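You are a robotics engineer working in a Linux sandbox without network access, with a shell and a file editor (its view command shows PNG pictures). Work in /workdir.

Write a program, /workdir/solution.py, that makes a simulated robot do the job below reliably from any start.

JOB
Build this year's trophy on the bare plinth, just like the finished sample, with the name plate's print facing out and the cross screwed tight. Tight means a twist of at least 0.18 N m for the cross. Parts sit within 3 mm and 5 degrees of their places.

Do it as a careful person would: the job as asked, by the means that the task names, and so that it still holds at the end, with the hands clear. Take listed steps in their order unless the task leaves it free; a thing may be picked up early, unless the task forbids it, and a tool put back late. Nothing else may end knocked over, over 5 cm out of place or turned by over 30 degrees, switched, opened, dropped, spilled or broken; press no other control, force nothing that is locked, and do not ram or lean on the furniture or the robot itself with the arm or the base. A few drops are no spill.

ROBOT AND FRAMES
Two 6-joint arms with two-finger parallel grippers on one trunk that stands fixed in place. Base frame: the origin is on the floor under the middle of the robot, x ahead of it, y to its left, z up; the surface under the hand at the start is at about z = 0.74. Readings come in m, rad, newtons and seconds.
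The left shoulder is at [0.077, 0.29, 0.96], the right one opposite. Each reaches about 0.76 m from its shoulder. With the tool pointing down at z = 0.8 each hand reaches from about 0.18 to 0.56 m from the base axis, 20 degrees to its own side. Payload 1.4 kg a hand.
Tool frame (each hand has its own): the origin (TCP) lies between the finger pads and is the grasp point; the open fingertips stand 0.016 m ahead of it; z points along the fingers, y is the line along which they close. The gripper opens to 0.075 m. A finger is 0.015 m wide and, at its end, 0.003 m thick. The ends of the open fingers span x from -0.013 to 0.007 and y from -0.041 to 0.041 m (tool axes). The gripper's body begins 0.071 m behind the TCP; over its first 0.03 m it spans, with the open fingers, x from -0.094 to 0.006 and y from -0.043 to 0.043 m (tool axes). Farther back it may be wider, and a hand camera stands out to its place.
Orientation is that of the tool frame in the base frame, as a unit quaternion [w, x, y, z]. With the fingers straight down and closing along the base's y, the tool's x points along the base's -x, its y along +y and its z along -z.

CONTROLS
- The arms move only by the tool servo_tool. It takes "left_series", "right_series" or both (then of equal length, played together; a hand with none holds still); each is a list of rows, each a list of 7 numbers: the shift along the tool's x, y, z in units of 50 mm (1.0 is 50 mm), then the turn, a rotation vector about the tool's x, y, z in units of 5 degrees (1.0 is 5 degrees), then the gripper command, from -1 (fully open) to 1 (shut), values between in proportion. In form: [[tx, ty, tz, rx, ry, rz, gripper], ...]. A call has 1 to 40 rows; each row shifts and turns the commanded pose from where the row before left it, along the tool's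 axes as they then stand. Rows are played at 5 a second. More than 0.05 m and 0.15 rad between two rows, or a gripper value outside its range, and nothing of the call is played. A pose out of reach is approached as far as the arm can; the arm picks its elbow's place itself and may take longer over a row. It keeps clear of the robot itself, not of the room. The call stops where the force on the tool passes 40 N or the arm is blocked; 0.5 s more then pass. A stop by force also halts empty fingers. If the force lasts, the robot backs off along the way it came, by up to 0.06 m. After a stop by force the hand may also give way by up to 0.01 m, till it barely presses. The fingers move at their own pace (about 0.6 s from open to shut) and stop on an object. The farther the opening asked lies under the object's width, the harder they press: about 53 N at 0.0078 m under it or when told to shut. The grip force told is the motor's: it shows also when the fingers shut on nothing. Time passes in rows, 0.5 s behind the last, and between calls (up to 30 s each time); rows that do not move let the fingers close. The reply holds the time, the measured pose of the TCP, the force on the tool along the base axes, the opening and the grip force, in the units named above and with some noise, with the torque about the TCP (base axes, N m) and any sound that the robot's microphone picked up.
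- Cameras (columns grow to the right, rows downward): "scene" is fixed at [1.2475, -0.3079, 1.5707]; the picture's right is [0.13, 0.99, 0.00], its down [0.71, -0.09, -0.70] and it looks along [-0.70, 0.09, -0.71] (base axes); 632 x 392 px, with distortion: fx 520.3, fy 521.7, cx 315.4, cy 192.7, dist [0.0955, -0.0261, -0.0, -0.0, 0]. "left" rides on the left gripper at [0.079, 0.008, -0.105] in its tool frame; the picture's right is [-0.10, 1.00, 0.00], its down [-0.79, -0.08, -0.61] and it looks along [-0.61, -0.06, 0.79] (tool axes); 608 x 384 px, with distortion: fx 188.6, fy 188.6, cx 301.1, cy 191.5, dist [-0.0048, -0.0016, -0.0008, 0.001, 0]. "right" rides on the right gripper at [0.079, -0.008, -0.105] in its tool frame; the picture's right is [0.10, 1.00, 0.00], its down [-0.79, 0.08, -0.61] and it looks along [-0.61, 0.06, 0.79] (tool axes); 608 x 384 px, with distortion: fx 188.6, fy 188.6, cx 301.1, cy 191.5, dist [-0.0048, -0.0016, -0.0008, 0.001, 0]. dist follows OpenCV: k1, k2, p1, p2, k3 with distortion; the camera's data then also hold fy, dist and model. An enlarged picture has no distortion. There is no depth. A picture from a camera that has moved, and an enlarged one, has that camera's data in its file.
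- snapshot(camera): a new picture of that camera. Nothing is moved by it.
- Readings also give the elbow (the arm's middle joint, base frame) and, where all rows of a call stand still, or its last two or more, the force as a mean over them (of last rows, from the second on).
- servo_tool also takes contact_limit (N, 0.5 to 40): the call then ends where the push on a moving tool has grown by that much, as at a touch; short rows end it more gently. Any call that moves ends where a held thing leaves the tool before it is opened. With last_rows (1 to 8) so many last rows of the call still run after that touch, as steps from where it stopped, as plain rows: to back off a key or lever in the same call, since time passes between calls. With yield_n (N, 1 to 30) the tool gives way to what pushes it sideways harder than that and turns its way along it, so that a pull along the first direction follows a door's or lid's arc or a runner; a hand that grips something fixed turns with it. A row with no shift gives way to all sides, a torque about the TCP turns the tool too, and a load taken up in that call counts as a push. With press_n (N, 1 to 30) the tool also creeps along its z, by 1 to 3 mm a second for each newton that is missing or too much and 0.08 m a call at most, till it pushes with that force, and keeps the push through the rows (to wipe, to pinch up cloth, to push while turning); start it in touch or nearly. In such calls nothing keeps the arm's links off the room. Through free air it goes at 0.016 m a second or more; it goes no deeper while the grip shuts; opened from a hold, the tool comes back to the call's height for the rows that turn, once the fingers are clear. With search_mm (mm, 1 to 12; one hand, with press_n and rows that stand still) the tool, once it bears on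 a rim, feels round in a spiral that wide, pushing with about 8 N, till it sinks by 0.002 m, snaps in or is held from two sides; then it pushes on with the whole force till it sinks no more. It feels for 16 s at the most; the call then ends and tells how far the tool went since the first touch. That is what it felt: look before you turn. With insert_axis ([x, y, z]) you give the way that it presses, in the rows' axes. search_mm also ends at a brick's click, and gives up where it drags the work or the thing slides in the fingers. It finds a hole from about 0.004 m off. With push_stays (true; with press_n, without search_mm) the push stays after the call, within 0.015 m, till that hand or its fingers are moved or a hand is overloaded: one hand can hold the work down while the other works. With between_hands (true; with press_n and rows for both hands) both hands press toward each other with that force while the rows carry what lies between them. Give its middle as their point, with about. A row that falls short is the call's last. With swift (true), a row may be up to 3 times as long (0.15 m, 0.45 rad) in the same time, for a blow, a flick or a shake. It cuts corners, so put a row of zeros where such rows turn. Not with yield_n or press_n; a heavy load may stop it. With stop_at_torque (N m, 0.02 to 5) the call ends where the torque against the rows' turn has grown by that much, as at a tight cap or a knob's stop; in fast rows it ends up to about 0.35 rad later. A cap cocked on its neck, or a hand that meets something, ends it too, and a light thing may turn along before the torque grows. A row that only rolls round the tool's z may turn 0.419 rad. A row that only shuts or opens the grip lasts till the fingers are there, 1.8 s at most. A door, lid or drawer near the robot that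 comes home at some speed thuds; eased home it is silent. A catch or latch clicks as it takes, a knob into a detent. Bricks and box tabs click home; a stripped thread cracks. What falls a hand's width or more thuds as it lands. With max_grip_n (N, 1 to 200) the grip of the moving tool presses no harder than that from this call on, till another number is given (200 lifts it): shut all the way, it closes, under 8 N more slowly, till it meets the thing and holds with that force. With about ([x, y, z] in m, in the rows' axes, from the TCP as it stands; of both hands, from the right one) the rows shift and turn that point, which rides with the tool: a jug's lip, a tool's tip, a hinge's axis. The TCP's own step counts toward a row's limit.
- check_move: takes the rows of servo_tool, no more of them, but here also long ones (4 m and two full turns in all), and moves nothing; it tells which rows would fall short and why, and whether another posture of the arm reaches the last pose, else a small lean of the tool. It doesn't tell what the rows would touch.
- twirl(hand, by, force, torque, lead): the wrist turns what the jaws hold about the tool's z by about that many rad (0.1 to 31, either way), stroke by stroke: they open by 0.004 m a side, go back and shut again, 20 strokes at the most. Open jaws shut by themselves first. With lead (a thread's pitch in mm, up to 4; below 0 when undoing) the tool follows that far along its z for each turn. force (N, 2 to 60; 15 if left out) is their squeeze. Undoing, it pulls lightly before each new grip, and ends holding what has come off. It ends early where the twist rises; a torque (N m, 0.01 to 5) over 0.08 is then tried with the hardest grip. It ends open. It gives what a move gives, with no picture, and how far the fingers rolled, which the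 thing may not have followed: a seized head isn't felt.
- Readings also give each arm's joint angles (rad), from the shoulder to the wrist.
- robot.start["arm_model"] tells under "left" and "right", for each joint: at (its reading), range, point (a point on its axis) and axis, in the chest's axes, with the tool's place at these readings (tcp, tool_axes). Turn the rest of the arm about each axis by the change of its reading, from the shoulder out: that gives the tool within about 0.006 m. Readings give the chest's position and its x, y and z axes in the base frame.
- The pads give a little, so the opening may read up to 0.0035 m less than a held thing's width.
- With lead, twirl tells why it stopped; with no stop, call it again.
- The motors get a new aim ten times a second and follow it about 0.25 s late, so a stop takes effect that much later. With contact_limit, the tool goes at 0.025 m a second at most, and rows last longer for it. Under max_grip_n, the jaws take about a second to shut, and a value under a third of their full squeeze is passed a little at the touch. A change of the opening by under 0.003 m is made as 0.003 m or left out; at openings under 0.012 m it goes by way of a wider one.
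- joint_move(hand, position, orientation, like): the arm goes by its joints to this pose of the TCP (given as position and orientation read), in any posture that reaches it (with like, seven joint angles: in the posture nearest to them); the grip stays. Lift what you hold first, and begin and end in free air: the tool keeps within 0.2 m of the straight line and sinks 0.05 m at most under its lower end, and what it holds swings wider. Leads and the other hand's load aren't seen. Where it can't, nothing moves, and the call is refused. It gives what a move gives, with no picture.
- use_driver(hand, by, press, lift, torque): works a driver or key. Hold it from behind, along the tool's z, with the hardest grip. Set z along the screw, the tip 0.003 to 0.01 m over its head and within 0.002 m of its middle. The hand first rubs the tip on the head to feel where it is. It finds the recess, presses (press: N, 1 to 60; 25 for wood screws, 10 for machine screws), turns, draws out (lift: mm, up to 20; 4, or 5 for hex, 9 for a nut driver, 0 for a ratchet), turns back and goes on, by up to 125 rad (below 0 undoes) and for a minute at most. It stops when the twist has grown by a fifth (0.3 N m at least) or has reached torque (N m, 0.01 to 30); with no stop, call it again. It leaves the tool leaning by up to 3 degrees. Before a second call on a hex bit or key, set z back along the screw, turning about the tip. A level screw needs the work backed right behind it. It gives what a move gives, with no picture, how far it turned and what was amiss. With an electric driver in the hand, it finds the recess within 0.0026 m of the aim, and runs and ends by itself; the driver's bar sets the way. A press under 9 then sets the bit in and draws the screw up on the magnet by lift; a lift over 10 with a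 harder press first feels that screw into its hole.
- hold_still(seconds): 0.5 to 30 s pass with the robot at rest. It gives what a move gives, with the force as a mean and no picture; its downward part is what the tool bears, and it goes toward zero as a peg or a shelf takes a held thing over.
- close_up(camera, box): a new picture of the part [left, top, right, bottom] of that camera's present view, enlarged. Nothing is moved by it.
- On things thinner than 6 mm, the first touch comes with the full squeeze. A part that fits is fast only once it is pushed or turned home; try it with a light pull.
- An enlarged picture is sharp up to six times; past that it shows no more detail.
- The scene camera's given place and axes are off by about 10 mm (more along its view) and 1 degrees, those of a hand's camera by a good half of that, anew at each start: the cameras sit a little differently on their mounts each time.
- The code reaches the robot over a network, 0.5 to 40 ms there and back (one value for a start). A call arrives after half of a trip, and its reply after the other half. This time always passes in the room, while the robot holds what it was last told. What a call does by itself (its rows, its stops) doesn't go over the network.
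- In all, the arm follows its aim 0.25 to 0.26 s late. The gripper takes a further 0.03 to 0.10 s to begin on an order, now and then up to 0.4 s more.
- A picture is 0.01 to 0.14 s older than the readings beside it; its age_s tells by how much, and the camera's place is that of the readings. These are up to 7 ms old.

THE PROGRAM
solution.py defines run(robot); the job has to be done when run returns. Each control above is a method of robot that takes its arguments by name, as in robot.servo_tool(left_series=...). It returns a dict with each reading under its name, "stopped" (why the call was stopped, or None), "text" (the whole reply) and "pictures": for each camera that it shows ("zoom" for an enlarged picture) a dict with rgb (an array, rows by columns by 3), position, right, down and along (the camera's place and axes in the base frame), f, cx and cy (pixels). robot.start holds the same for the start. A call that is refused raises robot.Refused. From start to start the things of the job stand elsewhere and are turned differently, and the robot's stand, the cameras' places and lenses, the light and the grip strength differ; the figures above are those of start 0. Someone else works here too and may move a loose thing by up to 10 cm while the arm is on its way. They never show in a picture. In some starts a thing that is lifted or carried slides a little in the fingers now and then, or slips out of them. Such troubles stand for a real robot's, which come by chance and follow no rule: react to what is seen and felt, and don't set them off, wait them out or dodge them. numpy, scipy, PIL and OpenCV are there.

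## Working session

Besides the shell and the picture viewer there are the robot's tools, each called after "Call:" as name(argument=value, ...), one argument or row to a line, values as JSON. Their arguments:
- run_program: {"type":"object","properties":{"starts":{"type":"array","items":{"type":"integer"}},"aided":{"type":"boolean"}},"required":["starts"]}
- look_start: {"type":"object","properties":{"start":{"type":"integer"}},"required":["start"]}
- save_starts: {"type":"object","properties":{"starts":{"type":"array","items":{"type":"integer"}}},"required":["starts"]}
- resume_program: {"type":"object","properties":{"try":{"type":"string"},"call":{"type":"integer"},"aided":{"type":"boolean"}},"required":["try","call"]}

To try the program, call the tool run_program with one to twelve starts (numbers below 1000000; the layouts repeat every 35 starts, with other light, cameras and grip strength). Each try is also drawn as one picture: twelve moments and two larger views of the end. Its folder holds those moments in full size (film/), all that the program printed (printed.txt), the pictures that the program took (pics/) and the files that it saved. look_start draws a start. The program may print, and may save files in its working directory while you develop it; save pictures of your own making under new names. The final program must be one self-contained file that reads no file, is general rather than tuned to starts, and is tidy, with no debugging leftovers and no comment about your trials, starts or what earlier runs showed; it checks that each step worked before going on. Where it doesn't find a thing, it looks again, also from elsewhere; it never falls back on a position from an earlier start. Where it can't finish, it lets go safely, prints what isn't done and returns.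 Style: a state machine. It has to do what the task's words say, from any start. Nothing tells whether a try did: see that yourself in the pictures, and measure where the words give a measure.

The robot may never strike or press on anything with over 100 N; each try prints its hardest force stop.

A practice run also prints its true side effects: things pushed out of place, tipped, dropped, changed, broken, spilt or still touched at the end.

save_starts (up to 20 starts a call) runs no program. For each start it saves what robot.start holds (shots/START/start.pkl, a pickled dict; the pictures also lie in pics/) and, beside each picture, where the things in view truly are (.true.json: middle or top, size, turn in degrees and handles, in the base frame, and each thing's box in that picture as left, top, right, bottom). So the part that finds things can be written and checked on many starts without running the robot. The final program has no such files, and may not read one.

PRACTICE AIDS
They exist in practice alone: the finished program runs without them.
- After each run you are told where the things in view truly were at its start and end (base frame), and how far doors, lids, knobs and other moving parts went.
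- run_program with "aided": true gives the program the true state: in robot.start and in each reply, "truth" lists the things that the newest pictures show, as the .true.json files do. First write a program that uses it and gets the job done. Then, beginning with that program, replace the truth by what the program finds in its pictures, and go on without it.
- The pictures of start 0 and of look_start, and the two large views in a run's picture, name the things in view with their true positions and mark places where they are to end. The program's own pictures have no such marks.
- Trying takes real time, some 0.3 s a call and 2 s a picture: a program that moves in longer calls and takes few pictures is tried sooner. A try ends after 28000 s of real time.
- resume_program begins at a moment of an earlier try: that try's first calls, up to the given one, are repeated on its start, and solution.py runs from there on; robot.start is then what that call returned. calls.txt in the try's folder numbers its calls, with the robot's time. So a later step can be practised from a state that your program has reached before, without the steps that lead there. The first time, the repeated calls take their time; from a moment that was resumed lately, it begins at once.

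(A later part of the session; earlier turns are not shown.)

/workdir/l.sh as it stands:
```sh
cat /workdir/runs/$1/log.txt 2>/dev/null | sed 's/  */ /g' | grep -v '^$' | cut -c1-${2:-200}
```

```bash
cd /workdir && cat dev/f_find.py
```

```text
# ---------------------------------------------------------------- finding things in pictures

def twist(frame):
    return np.concatenate([frame[..., :3, 3], turn_vector(frame[..., :3, :3])], -1)


def nudged(frame, change):
    return frame @ pose(turn(change[3:]), change[:3])


def fit_fingers(view, opening, mount):
    """The tool's pose in its camera's frame, tried from several distances."""
    pieces, fits = fingers(opening)[:6], []
    for nearer in np.arange(-18, 19, 6) * MM:
        guess = shifted(inverse(mount), (0, 0, -nearer))
        _, frame = sighted(view, [(pieces, "dark")], guess, 0.2)
        roots = apply(frame, block((-90, 15), (-80, 80), (-22, -60)))
        fits.append(Fit([(view, pieces, "dark", [roots])], pose(guess[:3, :3], frame[:3, 3]), [0.01] * 6))
    return max(fits, key=lambda fit: fit.support - 0.1 * fit.error)


def front_of_plinth(built):
    """The brass at the plinth's front: the slot's rim, and the plate once it stands in it."""
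    return SLOT_RIM + ([apply(goal_on_plinth("name plate"), PLATE_TOP)] if "name plate" in built else [])


def fit_plinth(view, guess, shift, tilt, covers=(), built=()):
    """The plinth's pose in the camera's frame, from a guess that may be off by a shift and a tilt."""
    spread, swing = [shift] * 3 + [tilt] * 3, 2 * (shift / np.linalg.norm(guess[:3, 3]) + tilt)
    front, fits = front_of_plinth(built), []
    stack = [np.vstack(placed(name)) for name in built if name != "name plate"]

    def hidden(frame, pieces):
        return list(covers) + [apply(frame, piece) for piece in stack + pieces]

    for body, reaches in (([(PLINTH_BLOCK, "dark")], (10, 5, -3)), ([], (-20, -14, -8, -5)), ([(PLINTH_FACE, "grey")], (4, -4))):
        _, frame = sighted(view, body + [(front, "brass")], guess, swing)
        if shift > 0.004:
            frame = Fit([(view, *mark, hidden(frame, front[1:])) for mark in body] + [(view, front, "brass", hidden(frame, []))],
                        frame, spread, (30, 15, 8)).frame
        marks = [(view, pieces, material, hidden(frame, front[1:] + ROD))
                 for pieces, material in ((PLINTH_FACE, None), (SLOT_RIM, "brass"), (SLOT, None))]
        frame = Fit(marks[:2], frame, spread, reaches).frame
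        fits.append(Fit(marks + [(view, ROD + ROD_TIP, None, hidden(frame, front[1:]))], frame, spread, (-4, -3, -2)))
        if fits[-1].support > 0.93:
            break
    return max(fits, key=lambda fit: fit.support)


def share(view, material, pieces, frame, covers=()):
    """How much of a shape's uncovered silhouette shows a material."""
    mask = silhouette(view, pieces, frame) & ~silhouette(view, covers, np.eye(4))
    return float(view.maps[material][mask].mean()) if mask.any() else 0.0


def dark_blocks(view, table):
    """Places of the dark patches on the table that are about as large as a plinth, nearest first."""
    places = []
    for blob in blobs(grown(grown(view.maps["dark"] > 0.5, -1), 1), 150):
        place = view.on_plane(centroid(blob), table + 0.02)
        size = silhouette(view, PLINTH_BLOCK, inverse(view.camera) @ pose(None, place + 0.01 * UP)).sum()
        if 0.3 * size < blob.sum() < 2.8 * size and view.maps["table"][grown(blob, 4) & ~grown(blob, 2)].mean() > 0.5:
            places.append(place)
    return sorted(places, key=np.linalg.norm)


def first_plinth_fit(view, place, built=()):
    """Fits a plinth that is turned any way; None unless it fits well and its rod is as bare or as full as told."""
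    guesses = [inverse(view.camera) @ pose(turn([0, 0, yaw]), place + 0.01 * UP) @ pose(None, (0.008, 0, 0))
               for yaw in np.arange(0, 360, 15) * DEG]
    marks = [(PLINTH_BLOCK, "dark"), (front_of_plinth(built), "brass")]
    ranked = sorted((sighted(view, marks, guess, 0.1) for guess in guesses), key=lambda found: -found[0])
    fit = max((fit_plinth(view, frame, 0.015, 0.04, (), built) for _, frame in ranked[:3]), key=lambda fit: fit.support)
    shown = [share(view, STACK[name].material, placed(name), fit.frame) > 0.4 for name in ("round foot", "cone", "crown")]
    note('first',place,fit.support,shown,fit=(PLINTH_BLOCK,fit.frame))
    return fit if fit.support > (0.65 if built else 0.85) and shown[1] == ("cone" in built) and shown[2] >= ("crown" in built) else None


class Calibration:
    """Fits the arms' errors and the plinth's pose to sightings of the plinth.

    The values: for each arm six joint offsets, the flex of three joints and six for its camera's mount;
    then two for the tilt of the robot's stand and four for the plinth.
    """

    USUAL = np.r_[np.zeros(6), 0.001, 0.003, 0.005]
    SPREAD = np.array([0.02, 0.02, 0.02, 0.05, 0.04, 0.04, 0.001, 0.004, 0.008])

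    def __init__(self, arms, table):
        self.arms, self.table = arms, table
        self.hands, self.sightings = {}, {arm: [] for arm in arms}
        self.values = np.r_[np.tile(np.r_[self.USUAL, np.zeros(6)], 2), np.zeros(6)]
        self.plinth = None

    @staticmethod
    def whitener(fit, shift, tilt):
        return np.linalg.inv(np.linalg.cholesky(fit.covariance + np.diag([shift ** 2] * 3 + [tilt ** 2] * 3)))

    def add_fingers(self, arm, fit):
        self.hands[arm] = fit.frame, self.whitener(fit, 0.0001, 0.002)
        arm.mount = inverse(fit.frame)

    def add_plinth(self, arm, fit):
        if self.plinth is None:
            seen = arm.camera @ fit.frame
            self.values[32:] = *seen[:2, 3], self.table + PLINTH_HEIGHT, bearing(seen[:3, 0])
        self.sightings[arm].append((arm.links.copy(), inverse(fit.frame), self.whitener(fit, 0.0006, 0.003)))
        self.values = least_squares(self.misses, self.values, loss="soft_l1", f_scale=2, x_scale=0.01, max_nfev=25).x
        self.adopt(self.values)

    def adopt(self, values):
        middle = np.mean([arm.linkage.base for arm in self.arms], 0)
        for arm, own in zip(self.arms, values[:30].reshape(2, 15)):
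            arm.offsets, arm.flex = own[:6], np.r_[0, own[6:9], 0, 0]
            arm.mount = inverse(nudged(self.hands[arm][0], own[9:]))
            arm.linkage.stand = pose(turn([*values[30:32], 0]), middle) @ pose(None, -middle)
        self.plinth = standing(*values[32:])

    def sighting_misses(self, arm):
        if not self.sightings[arm]:
            return np.zeros((0, 6))
        links, unseen, whiteners = map(np.array, zip(*self.sightings[arm]))
        errors = unseen @ np.linalg.inv(arm.linkage.forward(arm.bent(links)) @ arm.mount) @ self.plinth
        return (whiteners @ twist(errors)[..., None])[..., 0]

    def misses(self, values):
        self.adopt(values)
        rows = [values[30:32] / 0.03, [(values[34] - self.table - PLINTH_HEIGHT) / 0.005]]
        for arm, own in zip(self.arms, values[:30].reshape(2, 15)):
            rows += [(own[:9] - self.USUAL) / self.SPREAD, self.hands[arm][1] @ own[9:], self.sighting_misses(arm).ravel()]
        return np.concatenate(rows)

    def agreeing(self, arm):
        """How many of an arm's sightings the fitted model explains."""
        return int(np.sum(np.linalg.norm(self.sighting_misses(arm), axis=1) < 8))


def fit_thing(view, shape, guess, shift, tilt, covers=()):
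    """A thing's pose in the camera's frame, from a guess that may be off by a shift and a tilt."""
    spread = [shift] * 3 + [*np.broadcast_to(tilt, 3)]
    middle = apply(guess, shape.middle)
    _, aimed = sighted(view, [(shape.pieces, shape.material)], guess, 1.5 * shift / np.linalg.norm(middle))
    found = shifted(guess, apply(aimed, shape.middle) - middle)
    outer = [(view, shape.pieces, shape.material, covers)]
    features = outer + [(view, [detail], None, covers) for detail in shape.details
                        if -unit(middle) @ guess[:3, 2] > 0.15]
    starts = [guess, found, Fit(outer, found, spread, (16, 8)).frame]
    return max((Fit(features, start, spread, (-7, -5, -3, -2)) for start in starts), key=lambda fit: fit.support)


def fit_hand(view, guess, opening, shape, hold, covers):
    """The other arm's tool pose in the camera's frame, from the joint outline of its fingers and what they hold."""
    pieces, load = fingers(opening)[:6], [apply(hold, piece) for piece in shape.pieces]
    _, aimed = sighted(view, [(load + pieces, "dark"), (load, shape.material)], guess, 0.012 / np.linalg.norm(guess[:3, 3]))
    starts = [guess, shifted(guess, (aimed - guess)[:3, 3])]
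    return max((Fit([(view, pieces + load, None, covers)], start, [0.005] * 3 + [0.02] * 3, (-16, -12, -8, -5, -3)) for start in starts),
               key=lambda fit: fit.support)


def patches(view, least):
    """The patches of yellow and white on the table, with their holes filled."""
    return blobs(filled(grown(grown(view.maps["yellow"] + view.maps["white"] > 0.5, 1), -1) & view.over_table), least)


def overlap(mask, patch, occupied):
    """How well a silhouette matches a patch; it may also reach over other occupied pixels."""
    return np.count_nonzero(mask & occupied) / max(np.count_nonzero(mask | patch), 1)


def laid_over(view, patch, occupied, shape, rest, floor):
    """Moves a resting pose over a floor to where its silhouette covers a patch. Returns how well it does, and that pose."""
    into, height = inverse(view.camera), floor + apply(rest, shape.middle)[2]
    place = view.on_plane(centroid(patch), height)
    frame = shifted(rest, (*place[:2], floor))
    mask = silhouette(view, shape.pieces, into @ frame)
    if not 0.4 < np.count_nonzero(mask) / np.count_nonzero(patch) < 2.5:
        return 0.0, frame
    for _ in range(1 if view.over_table[mask].all() else 4):
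        frame = shifted(frame, place - view.on_plane(centroid(mask & view.over_table), height))
        mask = silhouette(view, shape.pieces, into @ frame)
    return overlap(mask, patch, occupied), frame


def slid_to(view, frame, point, height):
    """Moves a pose along the line of sight until one of its points is at a height."""
    point = apply(frame, point)
    return shifted(frame, view.on_plane(view.project(apply(inverse(view.camera), point)), height) - point)


def identify(view, patch, table, shapes, covers):
    """Which of the named shapes lies on the table where a patch is, and its pose; None unless one clearly fits best."""
    into, white, occupied = inverse(view.camera), view.maps["yellow"][patch].mean() < 0.3, patch | (view.maps["table"] < 0.5)
    ranked = [(*laid_over(view, patch, occupied, shape, rest, table), name)
              for name, shape in shapes.items() if (shape.material == "white") == white for rest in rests(name)]
    found, tried = {}, Counter()
    for match, frame, name in sorted(ranked, key=lambda guess: -guess[0]):
        if match > 0 and tried[name] < 3 and tried.total() < 6:
            tried[name] += 1
            fit = fit_thing(view, shapes[name], into @ frame, 0.004, looseness(name, frame, 0.1), covers)
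            score = min(overlap(silhouette(view, shapes[name].pieces, fit.frame), patch, occupied), fit.support)
            if name not in found or score > found[name][0]:
                found[name] = score, name, frame, view.camera @ fit.frame
    best = sorted(found.values(), key=lambda guess: -guess[0])
    if best: note('identify',[(f[1],round(float(f[0]),2)) for f in best[:2]],fit=(AT_REST[best[0][1]].pieces,into@best[0][3]))#dev
    if not best or best[0][0] < max([0.75] + [guess[0] + 0.1 for guess in best[1:]]):
        return None
    _, name, frame, seen = best[0]
    if name == "name plate":
        seen = seen @ read_plate(view, into @ seen)[1]
    middle = shapes[name].middle
    return name, slid_to(view, followed(frame, seen, middle), middle, apply(frame, middle)[2])


def fit_fallen(view, patch, name, floors, covers_of):
    """The pose of a thing that lies anyhow on one of the floors where a patch is; None unless it fits well."""
    shape, into, fits = SHAPES[name], inverse(view.camera), []
    ranked = sorted((laid_over(view, patch, patch, shape, rest, floor) for rest in falls(name) for floor in floors),
                    key=lambda guess: -guess[0])
    tried = []
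    for match, frame in ranked:
        if match < 0.45 or len(tried) > 11:
            break
        if sum(abs(frame[2, 2] - other[2, 2]) < 0.01 for other in tried) < 3:
            tried.append(frame)
            seen = Fit([(view, shape.pieces, shape.hue, covers_of(frame))], into @ frame, [0.005] * 3 + [0.15] * 3, (24, 16, 8)).frame
            covers = covers_of(view.camera @ seen)
            fit = fit_thing(view, shape, seen, 0.004, 0.1, covers)
            shown = ~silhouette(view, covers, np.eye(4))
            mask, frame = silhouette(view, shape.pieces, fit.frame), view.camera @ fit.frame
            lowest = shape.points[np.argmin(shape.points @ frame[2, :3])]
            floor = min(floors, key=lambda floor: abs(floor - apply(frame, lowest)[2]))
            if abs(floor - apply(frame, lowest)[2]) < 0.008 and np.count_nonzero(mask & shown) > 0.55 * np.count_nonzero(mask):
                score = fit.support + overlap(mask & shown, patch & shown, patch) - 0.2 * fit.error
                fits.append((score, slid_to(view, frame, lowest, floor)))
    if not fits:
        return None
    score, frame = max(fits, key=lambda found: found[0])
    note('fallen',name,score,[round(float(f[0]),2) for f in fits],frame[:3,3],frame[2,:3],fit=(shape.pieces,into@frame))
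    return levelled(name, frame) if score > 1.5 else None


def read_plate(view, frame):
    """Reads the face of a fitted plate that the camera sees: "printed", "blank" or None if it cannot be told.

    Also returns the half turn, if any, that puts the print on the right face and right way up.
    Only the upper line of the print reaches out to both sides.
    """
    eye = apply(inverse(frame), (0, 0, 0))
    along, up = np.meshgrid(np.linspace(-32, 32, 193), np.linspace(2, 32, 91))
    pixels = view.project(apply(frame, np.stack([np.full(up.shape, 1.5 * np.sign(eye[0])), along, up], -1) * MM))
    red, yellow = (cv2.remap(image, *np.float32(pixels).transpose(2, 0, 1), cv2.INTER_LINEAR)
                   for image in (view.rgb[..., 0], view.maps["yellow"]))
    strokes = cv2.morphologyEx(np.log(red + 6), cv2.MORPH_BLACKHAT, np.ones((1, 9))) > 0.15
    bands = [(np.abs(along) > 15) & (np.abs(up - height) < 3) for height in (27, 7)]
    upper, lower = (strokes[band].mean() for band in bands)
    note('print',abs(eye[0]) * view.focal / (eye @ eye),np.sign(eye[0]),upper,lower,min(yellow[band].mean() for band in bands))
    if abs(eye[0]) * view.focal / (eye @ eye) > 700 and view.contains(pixels).all():
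        if max(upper, lower) > max(0.1, 2 * min(upper, lower)):
            return "printed", swung(PLATE, turn(np.pi * (eye[0] > 0) * UP) @ turn([np.pi * (lower > upper), 0, 0]))
        if max(upper, lower) < 0.01 and min(yellow[band].mean() for band in bands) > 0.8:
            return "blank", swung(PLATE, turn(np.pi * (eye[0] < 0) * UP))
    return None, np.eye(4)


def looseness(name, frame, swing):
    """How far a resting thing may be turned from a guess, about each of its own axes."""
    free = np.abs(frame[2, :3]) if usual(name, frame) else np.ones(3)
    return 0.01 + swing * free * (1, 1, name not in STACK)


def followed(frame, seen, middle):
    """A resting pose, moved and turned about the upright to where its thing was seen."""
    turned = pose(turn(turn_vector(seen[:3, :3] @ frame[:3, :3].T) * UP) @ frame[:3, :3])
    return shifted(turned, apply(seen, middle) - apply(turned, middle))


def fit_rod(view, frame, lowest, reach, covers=()):
    """Moves a guess of the plinth's pose sideways until the bare part of its rod meets two straight edges."""
    step, axis, tip = 0.1 * MM, frame[:3, 2], apply(frame, ROD_LENGTH * UP)
    side = unit(np.cross(axis, tip))
    depths = np.arange(3 * MM, ROD_LENGTH - lowest, 0.25 * MM)
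    middles = view.project(tip - depths[:, None] * axis)
    visible = view.contains(middles, 3)
    for cover in covers:
        visible &= ~within(hull_of(view, cover), middles)
    depths = depths[visible]
    if len(depths) < 8:
        raise Trouble("the rod is hidden")
    width, count = round(2 * ROD_RADIUS / step), int((reach + ROD_RADIUS) / step) + 8
    best = (-1.0, None)
    for slant in np.arange(-0.03, 0.0301, max(0.002, 0.2 * MM / np.ptp(depths))):
        offsets = np.arange(-count, count + 1) * step + slant * (depths[:, None] - depths.mean())
        at = view.project(tip - depths[:, None, None] * axis + offsets[..., None] * side).astype(np.float32)
        strip = cv2.blur(cv2.remap(view.rgb, at[..., 0], at[..., 1], cv2.INTER_LINEAR, None, cv2.BORDER_REPLICATE), (1, 21))
        steep = np.linalg.norm(strip[:, 2:] - strip[:, :-2], axis=2)
        edges = cv2.dilate(ramp(steep - cv2.blur(steep, (15, 1)), 0.5, 5), np.ones((1, 3)))
        scores = np.sqrt(edges[:, width:] * edges[:, :-width]).mean(0)
        if scores.max() > best[0]:
            best = scores.max(), slant, (np.argmax(scores) + 1 + width / 2 - count) * step
    _, slant, offset = best
    pivot, lean = tip - depths.mean() * axis, turn(slant * np.cross(side, axis))
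    guess = pose(lean, pivot - lean @ pivot + offset * side) @ frame
    bare = np.vstack([circle(ROD_RADIUS, ROD_LENGTH - depth) for depth in depths[[0, -1]]])
    return Fit([(view, [bare], None, covers)], guess, [0.003] * 3 + [0.01] * 3, (-3, -2))


def fit_tip(view, frame, reach, covers=()):
    """Moves a guess of the plinth's pose until the top of its full stack, and then the rod's tip, meet their edges."""
    neck, crown = placed("neck"), placed("crown")
    middle, starts = apply(frame, crown[0].mean(0)), [frame]
    for marks in ([(crown, "white"), (neck, "brass")], [(neck, "brass")]):
        _, aimed = sighted(view, marks, frame, 1.5 * reach / np.linalg.norm(middle))
        starts += [shifted(frame, apply(aimed, crown[0].mean(0)) - middle + lift * frame[:3, 2]) for lift in (0, -0.003, 0.003)]
    fits = [Fit([(view, neck + crown, None, covers)], start, [0.003] * 3 + [0.004] * 3, (-12, -9, -7, -5, -4)) for start in starts]
    stack = max(fits, key=lambda fit: fit.support)
    covers = list(covers) + [apply(stack.frame, piece * [0.85, 0.85, 1] - 0.0015 * UP) for piece in crown[-2:]]
    tip = Fit([(view, ROD_TIP, None, covers)], stack.frame, [0.0008] * 3 + [0.0005] * 3, (-5, -4, -3, -2))
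    note(fit=(neck+crown,stack.frame))
    return tip if tip.support > 0.6 else stack
```

```bash
cd /workdir && cat dev/e_arm.py
```

```text
# ---------------------------------------------------------------- one arm

SHELF = prism(0.045, 0, 0.85, 0.255, 0.86)      # the robot's own, on which both arms stand
OWN_BODY = [SHELF, prism(-0.01, 0, 2.0, radius=0.04),
            prism(0.06, 0.3, 1.0, radius=0.05), prism(0.06, -0.3, 1.0, radius=0.05)]
ARMS_DISAGREE = 0.015       # how far the two arms' notions of one place may differ
DEAD_BAND = np.array([5, 5, 14, 15, 11, 11]) * 0.001        # how far each motor trails its aim, by friction
LOADED_BAND = np.array([0, 1.9, 0, 0, 0, 0]) * 0.001        # more of that for each N m on the shoulder
SAG = np.array([0, 0, -6, 1, 0, 0]) * 0.001                 # how far the aim has to lead against gravity
PLAY = np.array([3.3, 1.5, 0.6, 0.4, 2.3, 1.2]) * 0.001     # how far each link trails its motor
STIFFNESS = np.array([80.0, 80, 80, 10, 10, 10])            # N m for each radian between aim and motor
MOST_GIVE = 0.17                                            # a motor that trails its aim by much more counts as blocked
SCATTER = np.array([1.5, 2.5, 2, 2, 1.2, 1.5]) * 0.001      # how unsure the size of a small step is
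JOINT_SETS = np.arange(1, 64)[:, None] >> np.arange(6) & 1


class Trouble(Exception):
    """A step did not work; the state machine decides how to go on."""


def camera_pose(picture):
    axes = np.c_[picture["right"], picture["down"], picture["along"]]
    return pose(Rotation.from_matrix(axes).as_matrix(), picture["position"])


def gauge_of(tolerances, yaw=0.02, way=UP):
    """Turns a miss in place and turn into multiples of its tolerances; sideways misses count from a line that way."""
    gauge = np.eye(6)
    gauge[:2, 2] = -way[:2] / way[2]
    return gauge / np.r_[tolerances, 0.02, 0.02, yaw][:, None]


def unhidden(eyes, points, centres, radii):
    """For each eye and its point: does the sight line pass clear of the spheres?"""
    lines = points - eyes
    lengths = np.sum(lines ** 2, 1)[:, None]
    along = lines @ centres.T - np.sum(lines * eyes, 1)[:, None]
    away = np.sum(centres ** 2, 1) - 2 * eyes @ centres.T + np.sum(eyes ** 2, 1)[:, None]
    shares = np.clip(along / lengths, 0, 1)
    return np.all(away - 2 * shares * along + shares ** 2 * lengths > (radii + 0.004) ** 2, axis=1)


def unblocked(eyes, points, obstacles, margin=0.0):
    """For each eye and its point: does the sight line pass clear of the obstacles?"""
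    shares = np.linspace(0.03, 0.9, 30)[:, None, None] ** 1.5
    return distances(obstacles, points + shares * (eyes - points)).min(0) > margin


class Arm:
    """Moves one arm through postures and takes pictures with its camera.

    Postures are true joint angles; motors and aim are angles as the robot reads and commands them.
    """

    def __init__(self, robot, side):
        start = robot.start
        self.robot, self.side = robot, side
        self.linkage, self.as_read = (Linkage(start["arm_model"][side], np.array(start["chest position"])) for _ in range(2))
        self.offsets = np.zeros(6)      # true angles less read angles, without load
        self.flex = np.zeros(6)         # more of that for each N m on a joint
        self.links = np.array(start[side + "_joint angles"])[MOVING]
        self.read(start)
        self.aim = self.motors.copy()
        self.grip = -1.0
        self.weight = 0.0               # of what it holds
        self.load = self.other = None
        picture = start["pictures"][side]
        self.lens = picture["f"], np.array([picture["cx"], picture["cy"]]), np.array(picture["rgb"].shape[1::-1])
        self.mount = inverse(self.as_read.forward(self.motors)) @ camera_pose(picture)
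        self.table_colour = None

    def read(self, reply):
        """Takes in a reply. The finely read TCP sharpens the coarsely read joint angles."""
        motors = np.array(reply[self.side + "_joint angles"])[MOVING]
        slopes = self.as_read.jacobian(motors)[:3]
        miss = reply[self.side + "_position"] - self.as_read.forward(motors)[:3, 3]
        self.motors = motors + slopes.T @ np.linalg.solve(slopes @ slopes.T + 0.01 * np.eye(3), miss)
        self.links = np.clip(self.links, self.motors - PLAY, self.motors + PLAY)
        self.opening = reply[self.side + "_gripper_width"]
        self.force = np.array(reply[self.side + "_contact_force"])
        self.twist = reply[self.side + "_ft_torque"][2]
        self.reply = reply

    def bent(self, links):
        """The true posture for the links' read angles."""
        return links + self.offsets + self.flex * self.linkage.weight_torques(links + self.offsets)

    @property
    def joints(self):
        return self.bent(self.links)

    @property
    def tool(self):
        return self.linkage.forward(self.joints)

    @property
    def camera(self):
        return self.tool @ self.mount

    def sag(self, postures):
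        """How far the aim has to lead against gravity."""
        return SAG - self.linkage.weight_torques(postures, self.weight) / STIFFNESS

    def band(self, postures):
        """How far the aim has to lead against friction and play."""
        return DEAD_BAND + PLAY + LOADED_BAND * np.abs(self.linkage.weight_torques(postures))

    @property
    def easy_aim(self):
        """The aim under which no joint creeps on."""
        return self.links + self.sag(self.joints)

    def posture(self, tools):
        return self.linkage.backward(tools)

    def play(self, aims, **options):
        """Plays one row for each aim, more for a long step. Returns why the robot stopped short, or None."""
        chain = [self.aim]
        for aim in aims:
            step = inverse(self.as_read.forward(chain[-1])) @ self.as_read.forward(aim)
            count = 1 + int(max(np.linalg.norm(step[:3, 3]) / 0.047, np.linalg.norm(turn_vector(step[:3, :3])) / 0.143))
            chain += list(np.linspace(chain[-1], aim, count + 1)[1:])
        for first in range(0, len(chain) - 1, 40):
            tools = self.as_read.forward(chain[first:first + 41])
            steps = [inverse(a) @ b for a, b in zip(tools, tools[1:])]
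            rows = [[*(step[:3, 3] / 0.05), *(turn_vector(step[:3, :3]) / (5 * DEG)), self.grip] for step in steps]
            reply = self.robot.servo_tool(**{self.side + "_series": np.array(rows).tolist()}, **options)
            self.read(reply)
            self.aim = chain[first + len(rows)]
            if reply["stopped"] or "commanded pose is now" in reply["text"]:
                self.aim = self.motors.copy()
                return reply["stopped"] or "short"
        return None

    def ease(self):
        """Sets the aim outright to where the arm is, which rows alone cannot do. For free air only."""
        aim = self.easy_aim
        tool = self.as_read.forward(aim)
        try:
            self.read(self.robot.joint_move(
                hand=self.side, position=tool[:3, 3].tolist(), like=self.reply[self.side + "_joint angles"],
                orientation=np.roll(Rotation.from_matrix(tool[:3, :3]).as_quat(), 1).tolist()))
            self.aim = aim
        except self.robot.Refused:
            self.play([aim])

    def paced(self, corners, stride):
        """Postures along a chain of postures, at most a stride apart, starting and ending gently."""
        fine = np.vstack([np.linspace(a, b, 12, endpoint=False) for a, b in zip(corners, corners[1:])] + [corners[-1]])
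        tools = self.linkage.forward(fine)
        shifts = np.linalg.norm(np.diff(tools[:, :3, 3], axis=0), axis=1)
        turns = np.linalg.norm(np.diff(tools[:, :3, :3], axis=0), axis=(1, 2)) / np.sqrt(2)
        cost = np.r_[0, np.cumsum(np.max([shifts / stride, turns / min(0.12, 5 * stride),
                                          np.abs(np.diff(fine, axis=0)).max(1) / 0.16], 0) + 1e-9)]
        count = int(np.ceil(cost[-1]))
        weights = np.ones(count) if count < 4 else np.r_[0.3, 0.7, np.ones(count - 1), 0.6, 0.3, 0.1]
        marks = np.cumsum(weights) / weights.sum() * cost[-1]
        return np.stack([np.interp(marks, cost, fine[:, k]) for k in range(6)], 1)

    def follow(self, postures, stride):
        """Goes through the postures, each motor's aim leading by its friction."""
        if np.any(self.linkage.slack(np.array(postures)) < -0.02):
            raise Trouble("the %s arm cannot reach that far" % self.side)
        start = self.joints
        path = self.paced(np.vstack([start, postures]), stride)
        bending = self.flex * (self.linkage.weight_torques(path) - self.linkage.weight_torques(start))
        reached, ways, aims = self.links, np.zeros(6), []
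        for links, band, sag in zip(self.links + path - start - bending, self.band(path), self.sag(path)):
            moves = np.abs(links - reached) > 0.001
            ways = np.where(moves, np.sign(links - reached), ways)
            reached = np.where(moves, links, reached)
            aims.append(reached + ways * band + sag)
        self.links = np.where(ways, reached - ways, self.links)
        stopped = self.play(aims)
        if stopped:
            raise Trouble("the %s arm was stopped (%s)" % (self.side, stopped))

    def move(self, postures, stride=0.028, free=False):
        """Follows the postures and ends with the aims at ease, so that no joint creeps on."""
        self.follow(postures, stride)
        if free:
            self.ease()
        else:
            self.play([self.easy_aim])

    def press(self, point, force):
        """Pushes with a point of the hand, with at most that force, by aiming as far beyond it as the joints give."""
        give = self.linkage.jacobian(self.joints, apply(self.tool, point))[:3].T @ force / STIFFNESS
        give *= min(1, MOST_GIVE / np.abs(give).max())
        for share in (1.0, 0.8, 0.6, 0.45):
            aim = self.easy_aim + share * give
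            stopped = self.play([*np.linspace(self.aim, aim, 8)[1:], aim, aim])
            if not stopped and self.force @ unit(force) < -0.2 * np.linalg.norm(force):
                return
        raise Trouble("the %s hand cannot keep up its push" % self.side)

    def glide(self, tools, stride=0.012, free=False):
        """Goes straight from each tool pose to the next."""
        postures = []
        for start, end in zip([self.tool] + tools, tools):
            swing = turn_vector(start[:3, :3].T @ end[:3, :3])
            postures += [self.posture(pose(start[:3, :3] @ turn(share * swing), start[:3, 3] + share * (end - start)[:3, 3]))
                         for share in np.linspace(0.2, 1, 5)]
        self.move(postures, stride, free=free)

    def lower(self, tool, depth, obstacles):
        """Goes straight down from a tool pose, by a depth or as far as there is room."""
        postures = self.posture(np.array([shifted(tool, -each * UP) for each in np.arange(0, max(depth, MM), 0.002)]))
        free = (self.linkage.slack(postures) > 0.03) & (self.clearance(postures, obstacles) > 0.002)
        count = int(np.argmin(np.r_[free, False]))
        if count:
            note('lower',2*count,'of',depth/MM)
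            self.move(postures[:count], 0.006)

    def shoulder_lift(self, joints, point):
        """The turn of the shoulder alone, the arm's one exact move, for each metre that a point of the hand is to rise."""
        return np.eye(6)[1] / self.linkage.jacobian(joints, point)[2, 1]

    def sink(self, point, depth):
        self.move(self.joints - depth * self.shoulder_lift(self.joints, point), 0.003)

    def settle(self, goal, gauge, point):
        """Nudges single joints until a point of the hand and the hand's turn are within tolerance of the goal.

        The gauge turns a miss into multiples of its tolerance. The aim of a joint that sticks leads more each time.
        """
        ways, leads = np.zeros(6), np.zeros(6)
        for _ in range(25):
            tool, joints = self.tool, self.joints
            miss = gauge @ np.r_[apply(goal, point) - apply(tool, point), turn_vector(goal[:3, :3] @ tool[:3, :3].T)]
            if np.linalg.norm(miss[:3]) < 1 and np.linalg.norm(miss[3:]) < 1.5:
                break
            slopes = gauge @ self.linkage.jacobian(joints, apply(tool, point))
            steps = np.array([np.linalg.lstsq(slopes * used, miss, rcond=None)[0] * used for used in JOINT_SETS])
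            step = steps[np.argmin(np.sum((miss - steps @ slopes.T) ** 2, 1) + JOINT_SETS @ np.sum((slopes * SCATTER) ** 2, 0))]
            leads = np.where(np.sign(step) * ways > 0, leads + 0.0025, 0.0)
            ways, target = np.sign(step), self.easy_aim + step
            if leads.max() > 0.025 or self.linkage.slack(joints + step) < -0.02:
                raise Trouble("the %s hand is held back by something" % self.side)
            aim = target + ways * (self.band(joints) + leads)
            self.play([*np.linspace(self.aim, aim, 2 + int(np.abs(step).max() / 0.012))[1:], aim, target])
        note('settle',miss.round(1))

    def set_opening(self, opening, **options):
        self.grip = float(np.clip(1 - 2 * opening / WIDEST, -1, 1))
        self.play([self.aim] * 3, **options)

    def spheres(self, postures, opening=None):
        """The spheres that fill the arm as it is, or with an empty hand of the given opening."""
        return arm_spheres(self.linkage, postures, *((self.opening, self.load) if opening is None else (opening,)))

    def clearance(self, postures, obstacles, opening=None, alone=False):
        """Least distance of arm, hand and load to the obstacles and (unless alone) the other arm, for each posture."""
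        centres, radii = self.spheres(postures, opening)
        others = OWN_BODY[:2] + [min(OWN_BODY[2:], key=lambda body: body[1] * self.linkage.base[1])]
        gaps = distances(list(obstacles) + others, centres) - radii
        gaps[:, :-7] = np.minimum(gaps[:, :-7], distances(OWN_BODY[2:], centres[:, :-7]) - radii[:-7])
        if alone:
            return gaps.min(1)
        return np.minimum(gaps.min(1), self.apart(postures, self.other, [self.other.joints], opening))

    def apart(self, postures, other, other_postures, opening=None):
        """For each posture: the least distance to the other arm in any of its postures."""
        centres, radii = self.spheres(postures, opening)
        theirs, their_radii = other.spheres(other_postures)
        gaps = np.full(centres.shape[:2], np.inf)
        for radius in np.unique(their_radii):
            balls = theirs[:, their_radii == radius].reshape(-1, 3)
            gaps = np.minimum(gaps, cdist(centres.reshape(-1, 3), balls).min(1).reshape(gaps.shape) - radius)
        return (gaps - radii).min(1) - ARMS_DISAGREE

    def finger_covers(self):
        """The fingers in their own camera's frame."""
        return [apply(inverse(self.mount), piece) for piece in fingers(self.opening)]

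    def sees(self, postures, points, obstacles=(), opening=None, alone=False):
        """For each posture and point: is the point in the picture, hidden by no part of the robot and no obstacle?"""
        cameras = self.linkage.forward(np.atleast_2d(postures)) @ self.mount
        eyes, points = np.broadcast_arrays(cameras[:, None, :3, 3], points)
        local = (points - eyes) @ cameras[:, :3, :3]
        focal, centre, size = self.lens
        pixels = local[..., :2] / np.maximum(local[..., 2:], 0.01) * focal + centre
        seen = np.all((pixels > 10) & (pixels < size - 10), axis=2)
        shares = (SHELF[2] - points[..., 2:]) / np.maximum(eyes[..., 2:] - points[..., 2:], 1e-6)
        seen &= (shares[..., 0] < 0) | (shares[..., 0] > 1) | (distances([SHELF], points + shares * (eyes - points)) > 0.004)
        spheres = hand_spheres(self.opening if opening is None else opening)[:-7]
        seen[seen] = unhidden(0 * local[seen], local[seen], apply(inverse(self.mount), spheres[:, :3]), spheres[:, 3])
        if not alone:
            centres, radii = self.other.spheres(self.other.joints, self.other.opening)
            seen[seen] = unhidden(eyes[seen], points[seen], centres[0], radii)
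        if len(obstacles):
            seen[seen] = unblocked(eyes[seen], points[seen], obstacles)
        return seen

    def route(self, goal, obstacles, margin=0.03):
        """Postures that lead to the goal well clear of the obstacles; the margin is less only near both ends."""
        start = self.joints
        ends = self.linkage.forward(np.array([start, goal]))[:, :3, 3]
        at_ends = self.clearance([start, goal], obstacles)
        if not at_ends[1] > 0:
            raise Trouble("the %s arm has no room where it is to go" % self.side)

        def passable(a, b):
            line = np.linspace(a, b, 3 + int(np.abs(a - b).max() / 0.04))
            away = np.linalg.norm(self.linkage.forward(line)[:, None, :3, 3] - ends, axis=2)
            needed = np.minimum(margin, (at_ends - 0.003 + 0.15 * away).min(1))
            return np.all(self.clearance(line, obstacles) > needed)

        def raised(joints, by):
            return np.maximum(joints - [0, by, 0, 0, 0, 0], self.linkage.limits[:, 0] + 0.05)

        def lifted(joints, by):
            above = self.linkage.backward(shifted(self.linkage.forward(joints), by * UP))
            return above if self.linkage.slack(above) > 0.03 else raised(joints, 2 * by)

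        if passable(start, goal):
            return [goal]
        exits, entries = ([end] + [lifted(end, by) for by in (0.06, 0.13, 0.22)] + [raised(end, by) for by in (0.5, 0.8)]
                          for end in (start, goal))
        random = np.random.default_rng(0)
        for _ in range(12):
            exits = [q for q in exits if self.linkage.slack(q) > 0.02 and passable(start, q)] + [start]
            entries = [q for q in entries if self.linkage.slack(q) > 0.02 and passable(q, goal)] + [goal]
            pairs = sorted(((a, b) for a in exits for b in entries),
                           key=lambda pair: np.linalg.norm(np.diff([start, *pair, goal], axis=0), axis=1).sum())
            for a, b in pairs[:60]:
                if passable(a, b):
                    return [a, b, goal]
            exits, entries = ([raised(end, 0.4) + random.normal(0, 0.3, 6) for _ in range(10)] for end in (start, goal))
        raise Trouble("no clear way for the %s arm" % self.side)

    def go(self, goal, obstacles):
        self.move(self.route(goal, obstacles), free=True)

    def look(self, points=None, border=1.25):
        """An enlarged view that takes in the given points; without points, the widest view."""
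        local = block((-900, 900), (-900, 900), (100,)) if points is None else apply(inverse(self.camera), points)
        box = zoom_box(self.lens, local, border)
        picture = self.robot.close_up(camera=self.side, box=box)["pictures"]["zoom"]
        view = View(picture, self.camera, self.table_colour)
        self.table_colour = view.table_colour
        note(shot=(self,picture))
        return view


def zoom_box(lens, points, border):
    focal, centre, size = lens
    pixels = np.atleast_2d(points)[:, :2] / np.maximum(np.atleast_2d(points)[:, 2:], 0.01) * focal + centre
    low, high = np.clip(pixels.min(0), 0, size), np.clip(pixels.max(0), 0, size)
    half = size / 2 * np.clip(border * np.max((high - low) / size), 1 / 6, 0.98)
    middle = np.clip((low + high) / 2, half, size - half)
    return np.r_[middle - half, middle + half].tolist()
```

```bash
cd /workdir && for s in 108 122; do echo "#### $s"; sh l.sh 058_start$s 170 | awk '/INSERT_PLATE/{n++} {a[NR]=$0} END{for(i=NR-32;i<=NR;i++)print a[i]}'; done; cat dev/e29.py; cat dev/e28.py; cat dev/b_shapes.py | sed -n 1,159p
```

```text
#### 108
284[85] measure name plate 0.90 0.60 [ 0.4 1. -0.2 -1.3 -6.6 3.4]
284[85] print 34.99 1.00 0.00 0.00 0.5391615
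285[85] settle [ 0.5 -0. -0.2 0.1 0.3 0.2]
286[85] closed 2.30 3.30
288[85] == ROUTE name plate
289[86] measure name plate 0.98 0.78 [-0.3 1.4 0.2 2.6 1.3 0.3]
289[86] print 73.28 1.00 0.00 0.00 0.6780738
289[86] == INSERT_PLATE name plate
292[87] measure name plate 0.97 0.77 [-0. 1.9 -1. -0.1 0.4 1.8]
292[87] print 64.53 1.00 0.00 0.00 0.3830189
293[88] slot 0.98 miss [ 1.7 -0.8 37.2 -13.5 4.1 -2.7]
296[89] slot 0.98 miss [-0.2 -0.1 10.3 -6.6 3.3 2. ]
297[89] settle [-0.9 -0. 0.3 0.4 -0.6 -0.3]
298[90] slot 0.97 miss [ 3.3 1. 5.3 -4.4 -5.6 1.1]
301[91] slot 0.96 miss [-0.5 -0.1 -1.8 -9.7 14.4 1.1]
304[92] slot 0.95 miss [ 2.1 2. -1.9 18.8 4.1 -3.5]
307[93] measure name plate 0.95 0.80 [-0.1 1.2 0. -5.1 0.9 1.5]
307[93] print 69.70 1.00 0.00 0.00 0.58692557
308[94] slot 0.96 miss [ 3.6 3.7 39. 15. 2.2 -3.7]
311[95] slot 0.96 miss [ 0. 0.4 11.3 -4.8 4.1 2.7]
312[95] settle [ 0. -0.3 0.1 0.4 -0.8 -0.4]
313[96] slot 0.95 miss [ 2.6 1.2 5.5 -3. -0.3 3. ]
316[97] slot 0.96 miss [-1.1 0.1 -1.6 -8.8 19.7 2.3]
319[98] slot 0.93 miss [ 0.4 1.6 -2.2 20.4 10.5 -6.5]
322[99] slot 0.94 miss [ 0.3 4.8 -5.1 23.1 -0.3 1.5]
 truth []
326[99] == VERIFY name plate
327[100] plinth 0.97 [-1.42 1. 0.45 4.63 -0.54 -2.48]
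327[100] watch 289 False 2.61 [ 0.24 0.08 -0.07] 112.77
330[101] plinth 0.97 [-1.25 0.86 -1. -0.07 4.48 0.05]
331[102] measure name plate 0.57 0.97 [ 2.3 -0.7 1.5 -2.6 -3.9 -1. ]
331[102] print 1463.19 -1.00 0.11 0.00 1.0
331[102] == CHOOSE name plate
#### 122
315[96] == READ_PLATE name plate
320[97] measure name plate 1.00 0.96 [ 1.2 7.4 -2.9 5.2 -0.5 -6.9]
320[97] print 1885.17 1.00 0.33 0.00 1.0
320[97] == PICK name plate
320[97] pick name plate left 18.00 -31.32 2.91 0.02 up [-0. -0. 1.] at [0.46 0.27 0.74] pad [-0. -0. 24.41]
327[99] identify [('round foot', 0.18)]
327[99] clutter [0.62 0.29 0.81 0.05 0.06 1.56 0. ]
328[100] measure name plate 0.97 0.74 [ 0.2 1.6 -4. -0.3 13.4 6.4]
328[100] print 27.99 1.00 0.00 0.00 0.9983699
331[101] measure name plate 0.89 0.61 [ 0.3 0.9 1.4 -1.2 -2.4 -0.2]
331[101] print 111.88 1.00 0.00 0.00 0.05065486
333[101] settle [ 0.3 0.1 -0.3 -0.1 0.2 0.2]
334[101] closed 2.30 3.41
336[101] == ROUTE name plate
337[102] measure name plate 0.97 0.62 [-0.3 1.3 -1.6 -6.3 1.1 0.2]
337[102] print 163.42 1.00 0.00 0.01 0.11547809
337[102] == INSERT_PLATE name plate
340[103] measure name plate 0.97 0.65 [ -0. 0.6 0.1 -14. -0.8 1.1]
340[103] print 170.47 1.00 0.01 0.02 0.21434058
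341[104] slot 0.98 miss [-5.9 2.4 38.1 -8.5 8.7 -9.8]
344[105] slot 0.98 miss [ 0.6 -1.7 12.6 -4.4 -2.1 0.4]
348[105] settle [-0.1 0.1 -0.1 -0.5 -0.4 -0.2]
349[106] slot 0.98 miss [ 2. -2.8 7.2 1.2 -2.5 -2.5]
352[107] slot 0.98 miss [-1. 0.8 -2.4 21.2 14.5 -2.3]
355[108] slot 0.99 miss [ 0.1 -0.3 -6.9 2.8 1. 8.3]
 truth []
359[108] == VERIFY name plate
360[109] plinth 0.99 [ 0.14 0.17 -0.94 2.34 8.86 -0.91]
360[109] watch 245 True 2.32 [ 0.24 -0.12 -0.16] 67.55
363[110] plinth 0.98 [ 0.63 -2.03 -0.46 -7.03 -0.42 -1.84]
364[111] measure name plate 0.57 0.98 [ 1.4 1.5 0.4 0.6 -3.9 -0.3]
364[111] print 1267.14 -1.00 0.13 0.01 1.0
364[111] == CHOOSE name plate
STOP_AFTER=6
def peek(J,n): pass
_choose=Job.choose
Job.choose=lambda J: State.DONE if 'name plate' in J.bench.built else _choose(J)
def main(robot):
    J=Job(robot);J.run();print('picks',J.picks['name plate'],'misses',J.misses['name plate'],'calls',DEV['calls'],J.bench.built,'width %.4f'%J.width)
STOP_AFTER=6
def peek(J,n):
    T={t['name']:t for t in J.robot.snapshot(camera='scene').get('truth',())}
    LOG('      truth',[(t['centre'],t['yaw'],t['tilt']) for t in (T.get(n),) if t])
_choose=Job.choose
Job.choose=lambda J: State.DONE if 'name plate' in J.bench.built else _choose(J)
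def main(robot):
    if RESUME: J=restore(RESUME,robot);J.robot=robot;J.run();return
    J=Job(robot);J.calibrate();B=J.bench;L=J.lookout;L.survey(list(SHAPES));rng=np.random.default_rng(int(B.plinth[0,3]*1e7))
    n=J.name='name plate';J.pick();A=J.arm;J.check_hold();p0=J.held[:3,3]
    u=rng.random()
    if u<.6:
        A.glide([shifted(A.tool,rng.uniform((-.008,-.008,-.02),(.008,.008,.03)))],.004)
        A.set_opening(J.width+.016);A.set_opening(0);J.state=State.ROUTE
    else:
        DEV['slip']=A.side,rng.uniform(.1,.7),J.width;L.rest(A.other,B.obstacles());J.state=State.INSERT_PLATE
    J.run();print('picks',J.picks[n],'calls',DEV['calls'],B.built)

# ---------------------------------------------------------------- the things, in mm

class Shape:
    """A thing's convex pieces in its own frame, with z along its upright axis and the origin at its foot."""

    def __init__(self, pieces, material, details=()):
        self.pieces, self.material, self.details = pieces, material, list(details)
        self.hue = "grey" if material == "white" else material      # what it shows even in deep shade
        self.points = np.vstack(pieces)
        low, high = self.points.min(0), self.points.max(0)
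        self.corners = block(*np.c_[low, high] / MM)
        self.middle, self.radius, self.height = (low + high) / 2, high[0], high[2]
        self.weight = sum(ConvexHull(piece).volume for piece in pieces) * (2600 if material == "white" else 8000) * 9.8


class TurnedPart(Shape):
    """A part with a hole for the rod. It is pinched from a height upward, where its side is straight.

    tilts: the angles from upright, in degrees, at which it may lie after a fall.
    """

    def __init__(self, material, pinch, profile, tilts=(90,)):
        super().__init__(lathe(profile), material, [circle(4.3, profile[-1][1]) * MM])
        self.pinch, self.tilts = pinch * MM, tilts
        self.belly = max(height * MM for radius, height in profile if radius * MM > self.radius - 0.0001)
        widest = max(radius for radius, height in profile if height >= pinch)
        self.width = 2 * widest * MM
        self.waist = (pinch + max(height for radius, height in profile if radius > widest - 0.1)) / 2 * MM


def ring(radius):
    return TurnedPart("brass", 2.5, [(radius - 1.4, 0), (radius, 1), (radius, 9), (radius - 1.4, 10)])


def bevelled(xs, ys, zs, by=0.45):
    inner = [(low + by, high - by) for low, high in (xs, ys, zs)]
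    return np.vstack([block(xs, inner[1], inner[2]), block(inner[0], ys, inner[2]), block(inner[0], inner[1], zs)])


STACK = {
    "round foot": TurnedPart("white", 2.5, [(27.6, 0), (29, 0.9), (29, 9), (25.5, 9.6), (25.5, 13), (24.2, 14)], (90, 180)),
    "large ring": ring(23),
    "cone": TurnedPart("white", 18, [(20, 0), (20, 3), (18.3, 7), (16.55, 11), (15.4, 15), (14.5, 19), (14.5, 26)], (103.4, 180)),
    "medium ring": ring(17),
    "stem": TurnedPart("white", 23, [(13, 0), (12.55, 3), (11.4, 9), (10.5, 15), (9.85, 21), (9.5, 27), (9.55, 34)], (95.8, 180)),
    "small ring": ring(12),
    "collar": TurnedPart("white", 3.5, [(12, 0), (18, 2.5), (18, 10.5), (12, 13)]),
    "neck": TurnedPart("brass", 5, [(8.5, 0), (8.5, 15)]),
    "crown": TurnedPart("white", 13, [(11.5, 0), (13.5, 8), (17.5, 16), (17.5, 24), (13, 28.5), (8, 31)], (69.4, 90, 135, 180)),
}
CROSS = Shape(lathe([(9, 0), (9, 10), (6.8, 11.5)]) + [bevelled((-4.85, 4.85), (-4.9, 4.9), (9, 39.85)),
                                                        bevelled((-14.85, 14.85), (-4.85, 4.85), (21.1, 30.85))], "brass")
PLATE = Shape([bevelled((-1.5, 1.5), (-35, 35), (0, 34), 0.2)], "gold")         # its print faces along -x
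PLATE_TOP = bevelled((-1.5, 1.5), (-35, 35), (9, 34), 0.2)                      # what a slot leaves in view
SHAPES = {"name plate": PLATE, **STACK, "cross": CROSS}                         # in the order of the work
HOLDER = block((-18, 18), (-45, 45), (-3, 9))
AT_REST = {**SHAPES, "name plate": Shape([HOLDER, PLATE_TOP], "yellow", [PLATE_TOP]),
           "holder": Shape([block((0, side), (-45, 45), (-3, 9)) for side in (-18, 18)], "yellow")}

# The plinth's frame: origin on its top face at the rod, x away from the slot.
PLINTH_HEIGHT, ROD_LENGTH, ROD_RADIUS, SLOT_X = 30 * MM, 169 * MM, 3.77 * MM, -60.17 * MM
PLINTH_BLOCK = [block((-73, 57), (-60, 60), (-29, 0))]
PLINTH_FACE = [np.vstack([block((-72.4, 56.4), (-59.4, 59.4), (0,)), block((-73, 57), (-60, 60), (-0.43,))])]
SLOT_RIM = [block((-64.77, -55.56), (-38.17, 38.17), (0, 0.01))]
SLOT = [block((-62.29, -58.05), (-35.9, 35.9), (0, 0.01))]
ROD = lathe([(3.77, 0), (3.77, 163)])
ROD_TIP = lathe([(3.86, 163), (3.86, 166.5), (3.1, 168.9)])
PLINTH_POINTS = block((-73, -8, 57), (-60, 0, 60), (0,))
STACK_HEIGHTS = dict(zip(STACK, np.cumsum([0.0] + [part.height for part in STACK.values()])))
SLOT_DEPTH = 9 * MM
CROSS_SEAT = 162 * MM       # height of the screwed-on cross above the plinth
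THREAD_PITCH = 1.25 * MM
CROSS_TILT = 98 * DEG       # the cross lies on the rim of its foot and on its top


def goal_on_plinth(name):
    if name == "name plate":
        return pose(None, (SLOT_X, 0, -SLOT_DEPTH))
    return pose(None, (0, 0, CROSS_SEAT if name == "cross" else STACK_HEIGHTS[name]))


def placed(name):
    """A thing's pieces in their place on the plinth."""
    return [apply(goal_on_plinth(name), piece) for piece in SHAPES[name].pieces]


def resting(shape, rotation):
    """The pose in which a turned shape touches a level plane, with its middle over the origin."""
    return pose(rotation, -np.r_[rotation[:2] @ shape.middle, np.min(shape.points @ rotation[2])])


def stable_ups(name, side):
    """The directions in a thing's own frame that may point up as it lies still, the handiest first.

    A turned part can lie with any side up, so that side is given.
    """
    if name == "name plate":
        return np.array([UP, (-1, 0, 0), (1, 0, 0)])
    tilts = (CROSS_TILT, -CROSS_TILT, 0) if name == "cross" else np.array((0, *STACK[name].tilts)) * DEG
    side = level(np.pi / 2 if name == "cross" else bearing(side))
    return np.array([np.sin(tilt) * side + np.cos(tilt) * UP for tilt in tilts])


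def usual(name, frame):
    """Does a thing rest as it is laid out for the job: the cross on its face, all others upright?"""
    return abs(frame[2, 1]) > 0.98 if name == "cross" else frame[2, 2] > 0.998


def swung(shape, rotation):
    """The change of pose that turns a shape about its middle."""
    return pose(rotation, shape.middle - rotation @ shape.middle)


def levelled(name, frame):
    """A measured pose, set exactly into a stable rest if it is nearly in one."""
    up = frame[2, :3]
    rest = max(stable_ups(name, up), key=lambda rest: rest @ up)
    return frame @ swung(SHAPES[name], turn(np.cross(rest, up))) if angle_between(rest, up) < 0.08 else frame


def lookalikes(name, frame):
    """A pose and, where it looks the same, that pose end over end: for an even part, or a plate that hides its print."""
    even = frame[2, 0] > 0.7 if name == "name plate" else name in STACK and 180 not in STACK[name].tilts and frame[2, 2] < 0.9
    return [frame, frame @ swung(SHAPES[name], turn([np.pi, 0, 0]))] if even else [frame]


def rests(name):
    """The poses in which a thing may lie at the origin of a level plane."""
    if name in STACK:
        rotations = [np.eye(3)]
    elif name == "cross":
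        rotations = [turn(yaw * UP) @ turn([CROSS_TILT, 0, 0]) for yaw in np.arange(0, 360, 12) * DEG]
    else:
        rotations = [turn(yaw * UP) for yaw in np.arange(-90, 90, 10) * DEG]
    return [resting(AT_REST[name], rotation) for rotation in rotations]


def falls(name):
    """The same for a thing that has fallen, and may be tipped over or lean on something."""
    if name == "name plate":
        angles = [(0, 0), (0, 25), (0, 50), (0, 70), (0, 90), (10, 0), (90, 0), (90, 35), (90, 60), (90, 78)]
    elif name == "cross":
        angles = [(0, 0), (CROSS_TILT / DEG, 0), (0, 75), (0, 130)]
    else:
        angles = [(tilt, 0) for tilt in (0, 20, *STACK[name].tilts)]
    return [resting(SHAPES[name], turn(yaw * UP) @ turn([0, pitch * DEG, 0]) @ turn([roll * DEG, 0, 0]))
            for roll, pitch in angles for yaw in np.arange(0, 360, 360 if name in STACK and roll % 180 == 0 else 15) * DEG]


FINGER_SECTIONS = [(16, -4.1, 2.8), (1.8, -16.8, 5.25), (-11.3, -24.6, 7.55), (-35, -38.3, 17.3), (-71, -60, 30)]


def fingers(opening):
    """Convex pieces of both fingers in the tool's frame, from sections of (z, least x, thickness)."""
    half = opening / MM / 2
    return [np.vstack([block((low, 7), (side * half, side * (half + thick)), (z,)) for z, low, thick in pair])
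            for pair in zip(FINGER_SECTIONS, FINGER_SECTIONS[1:]) for side in (-1, 1)]
```

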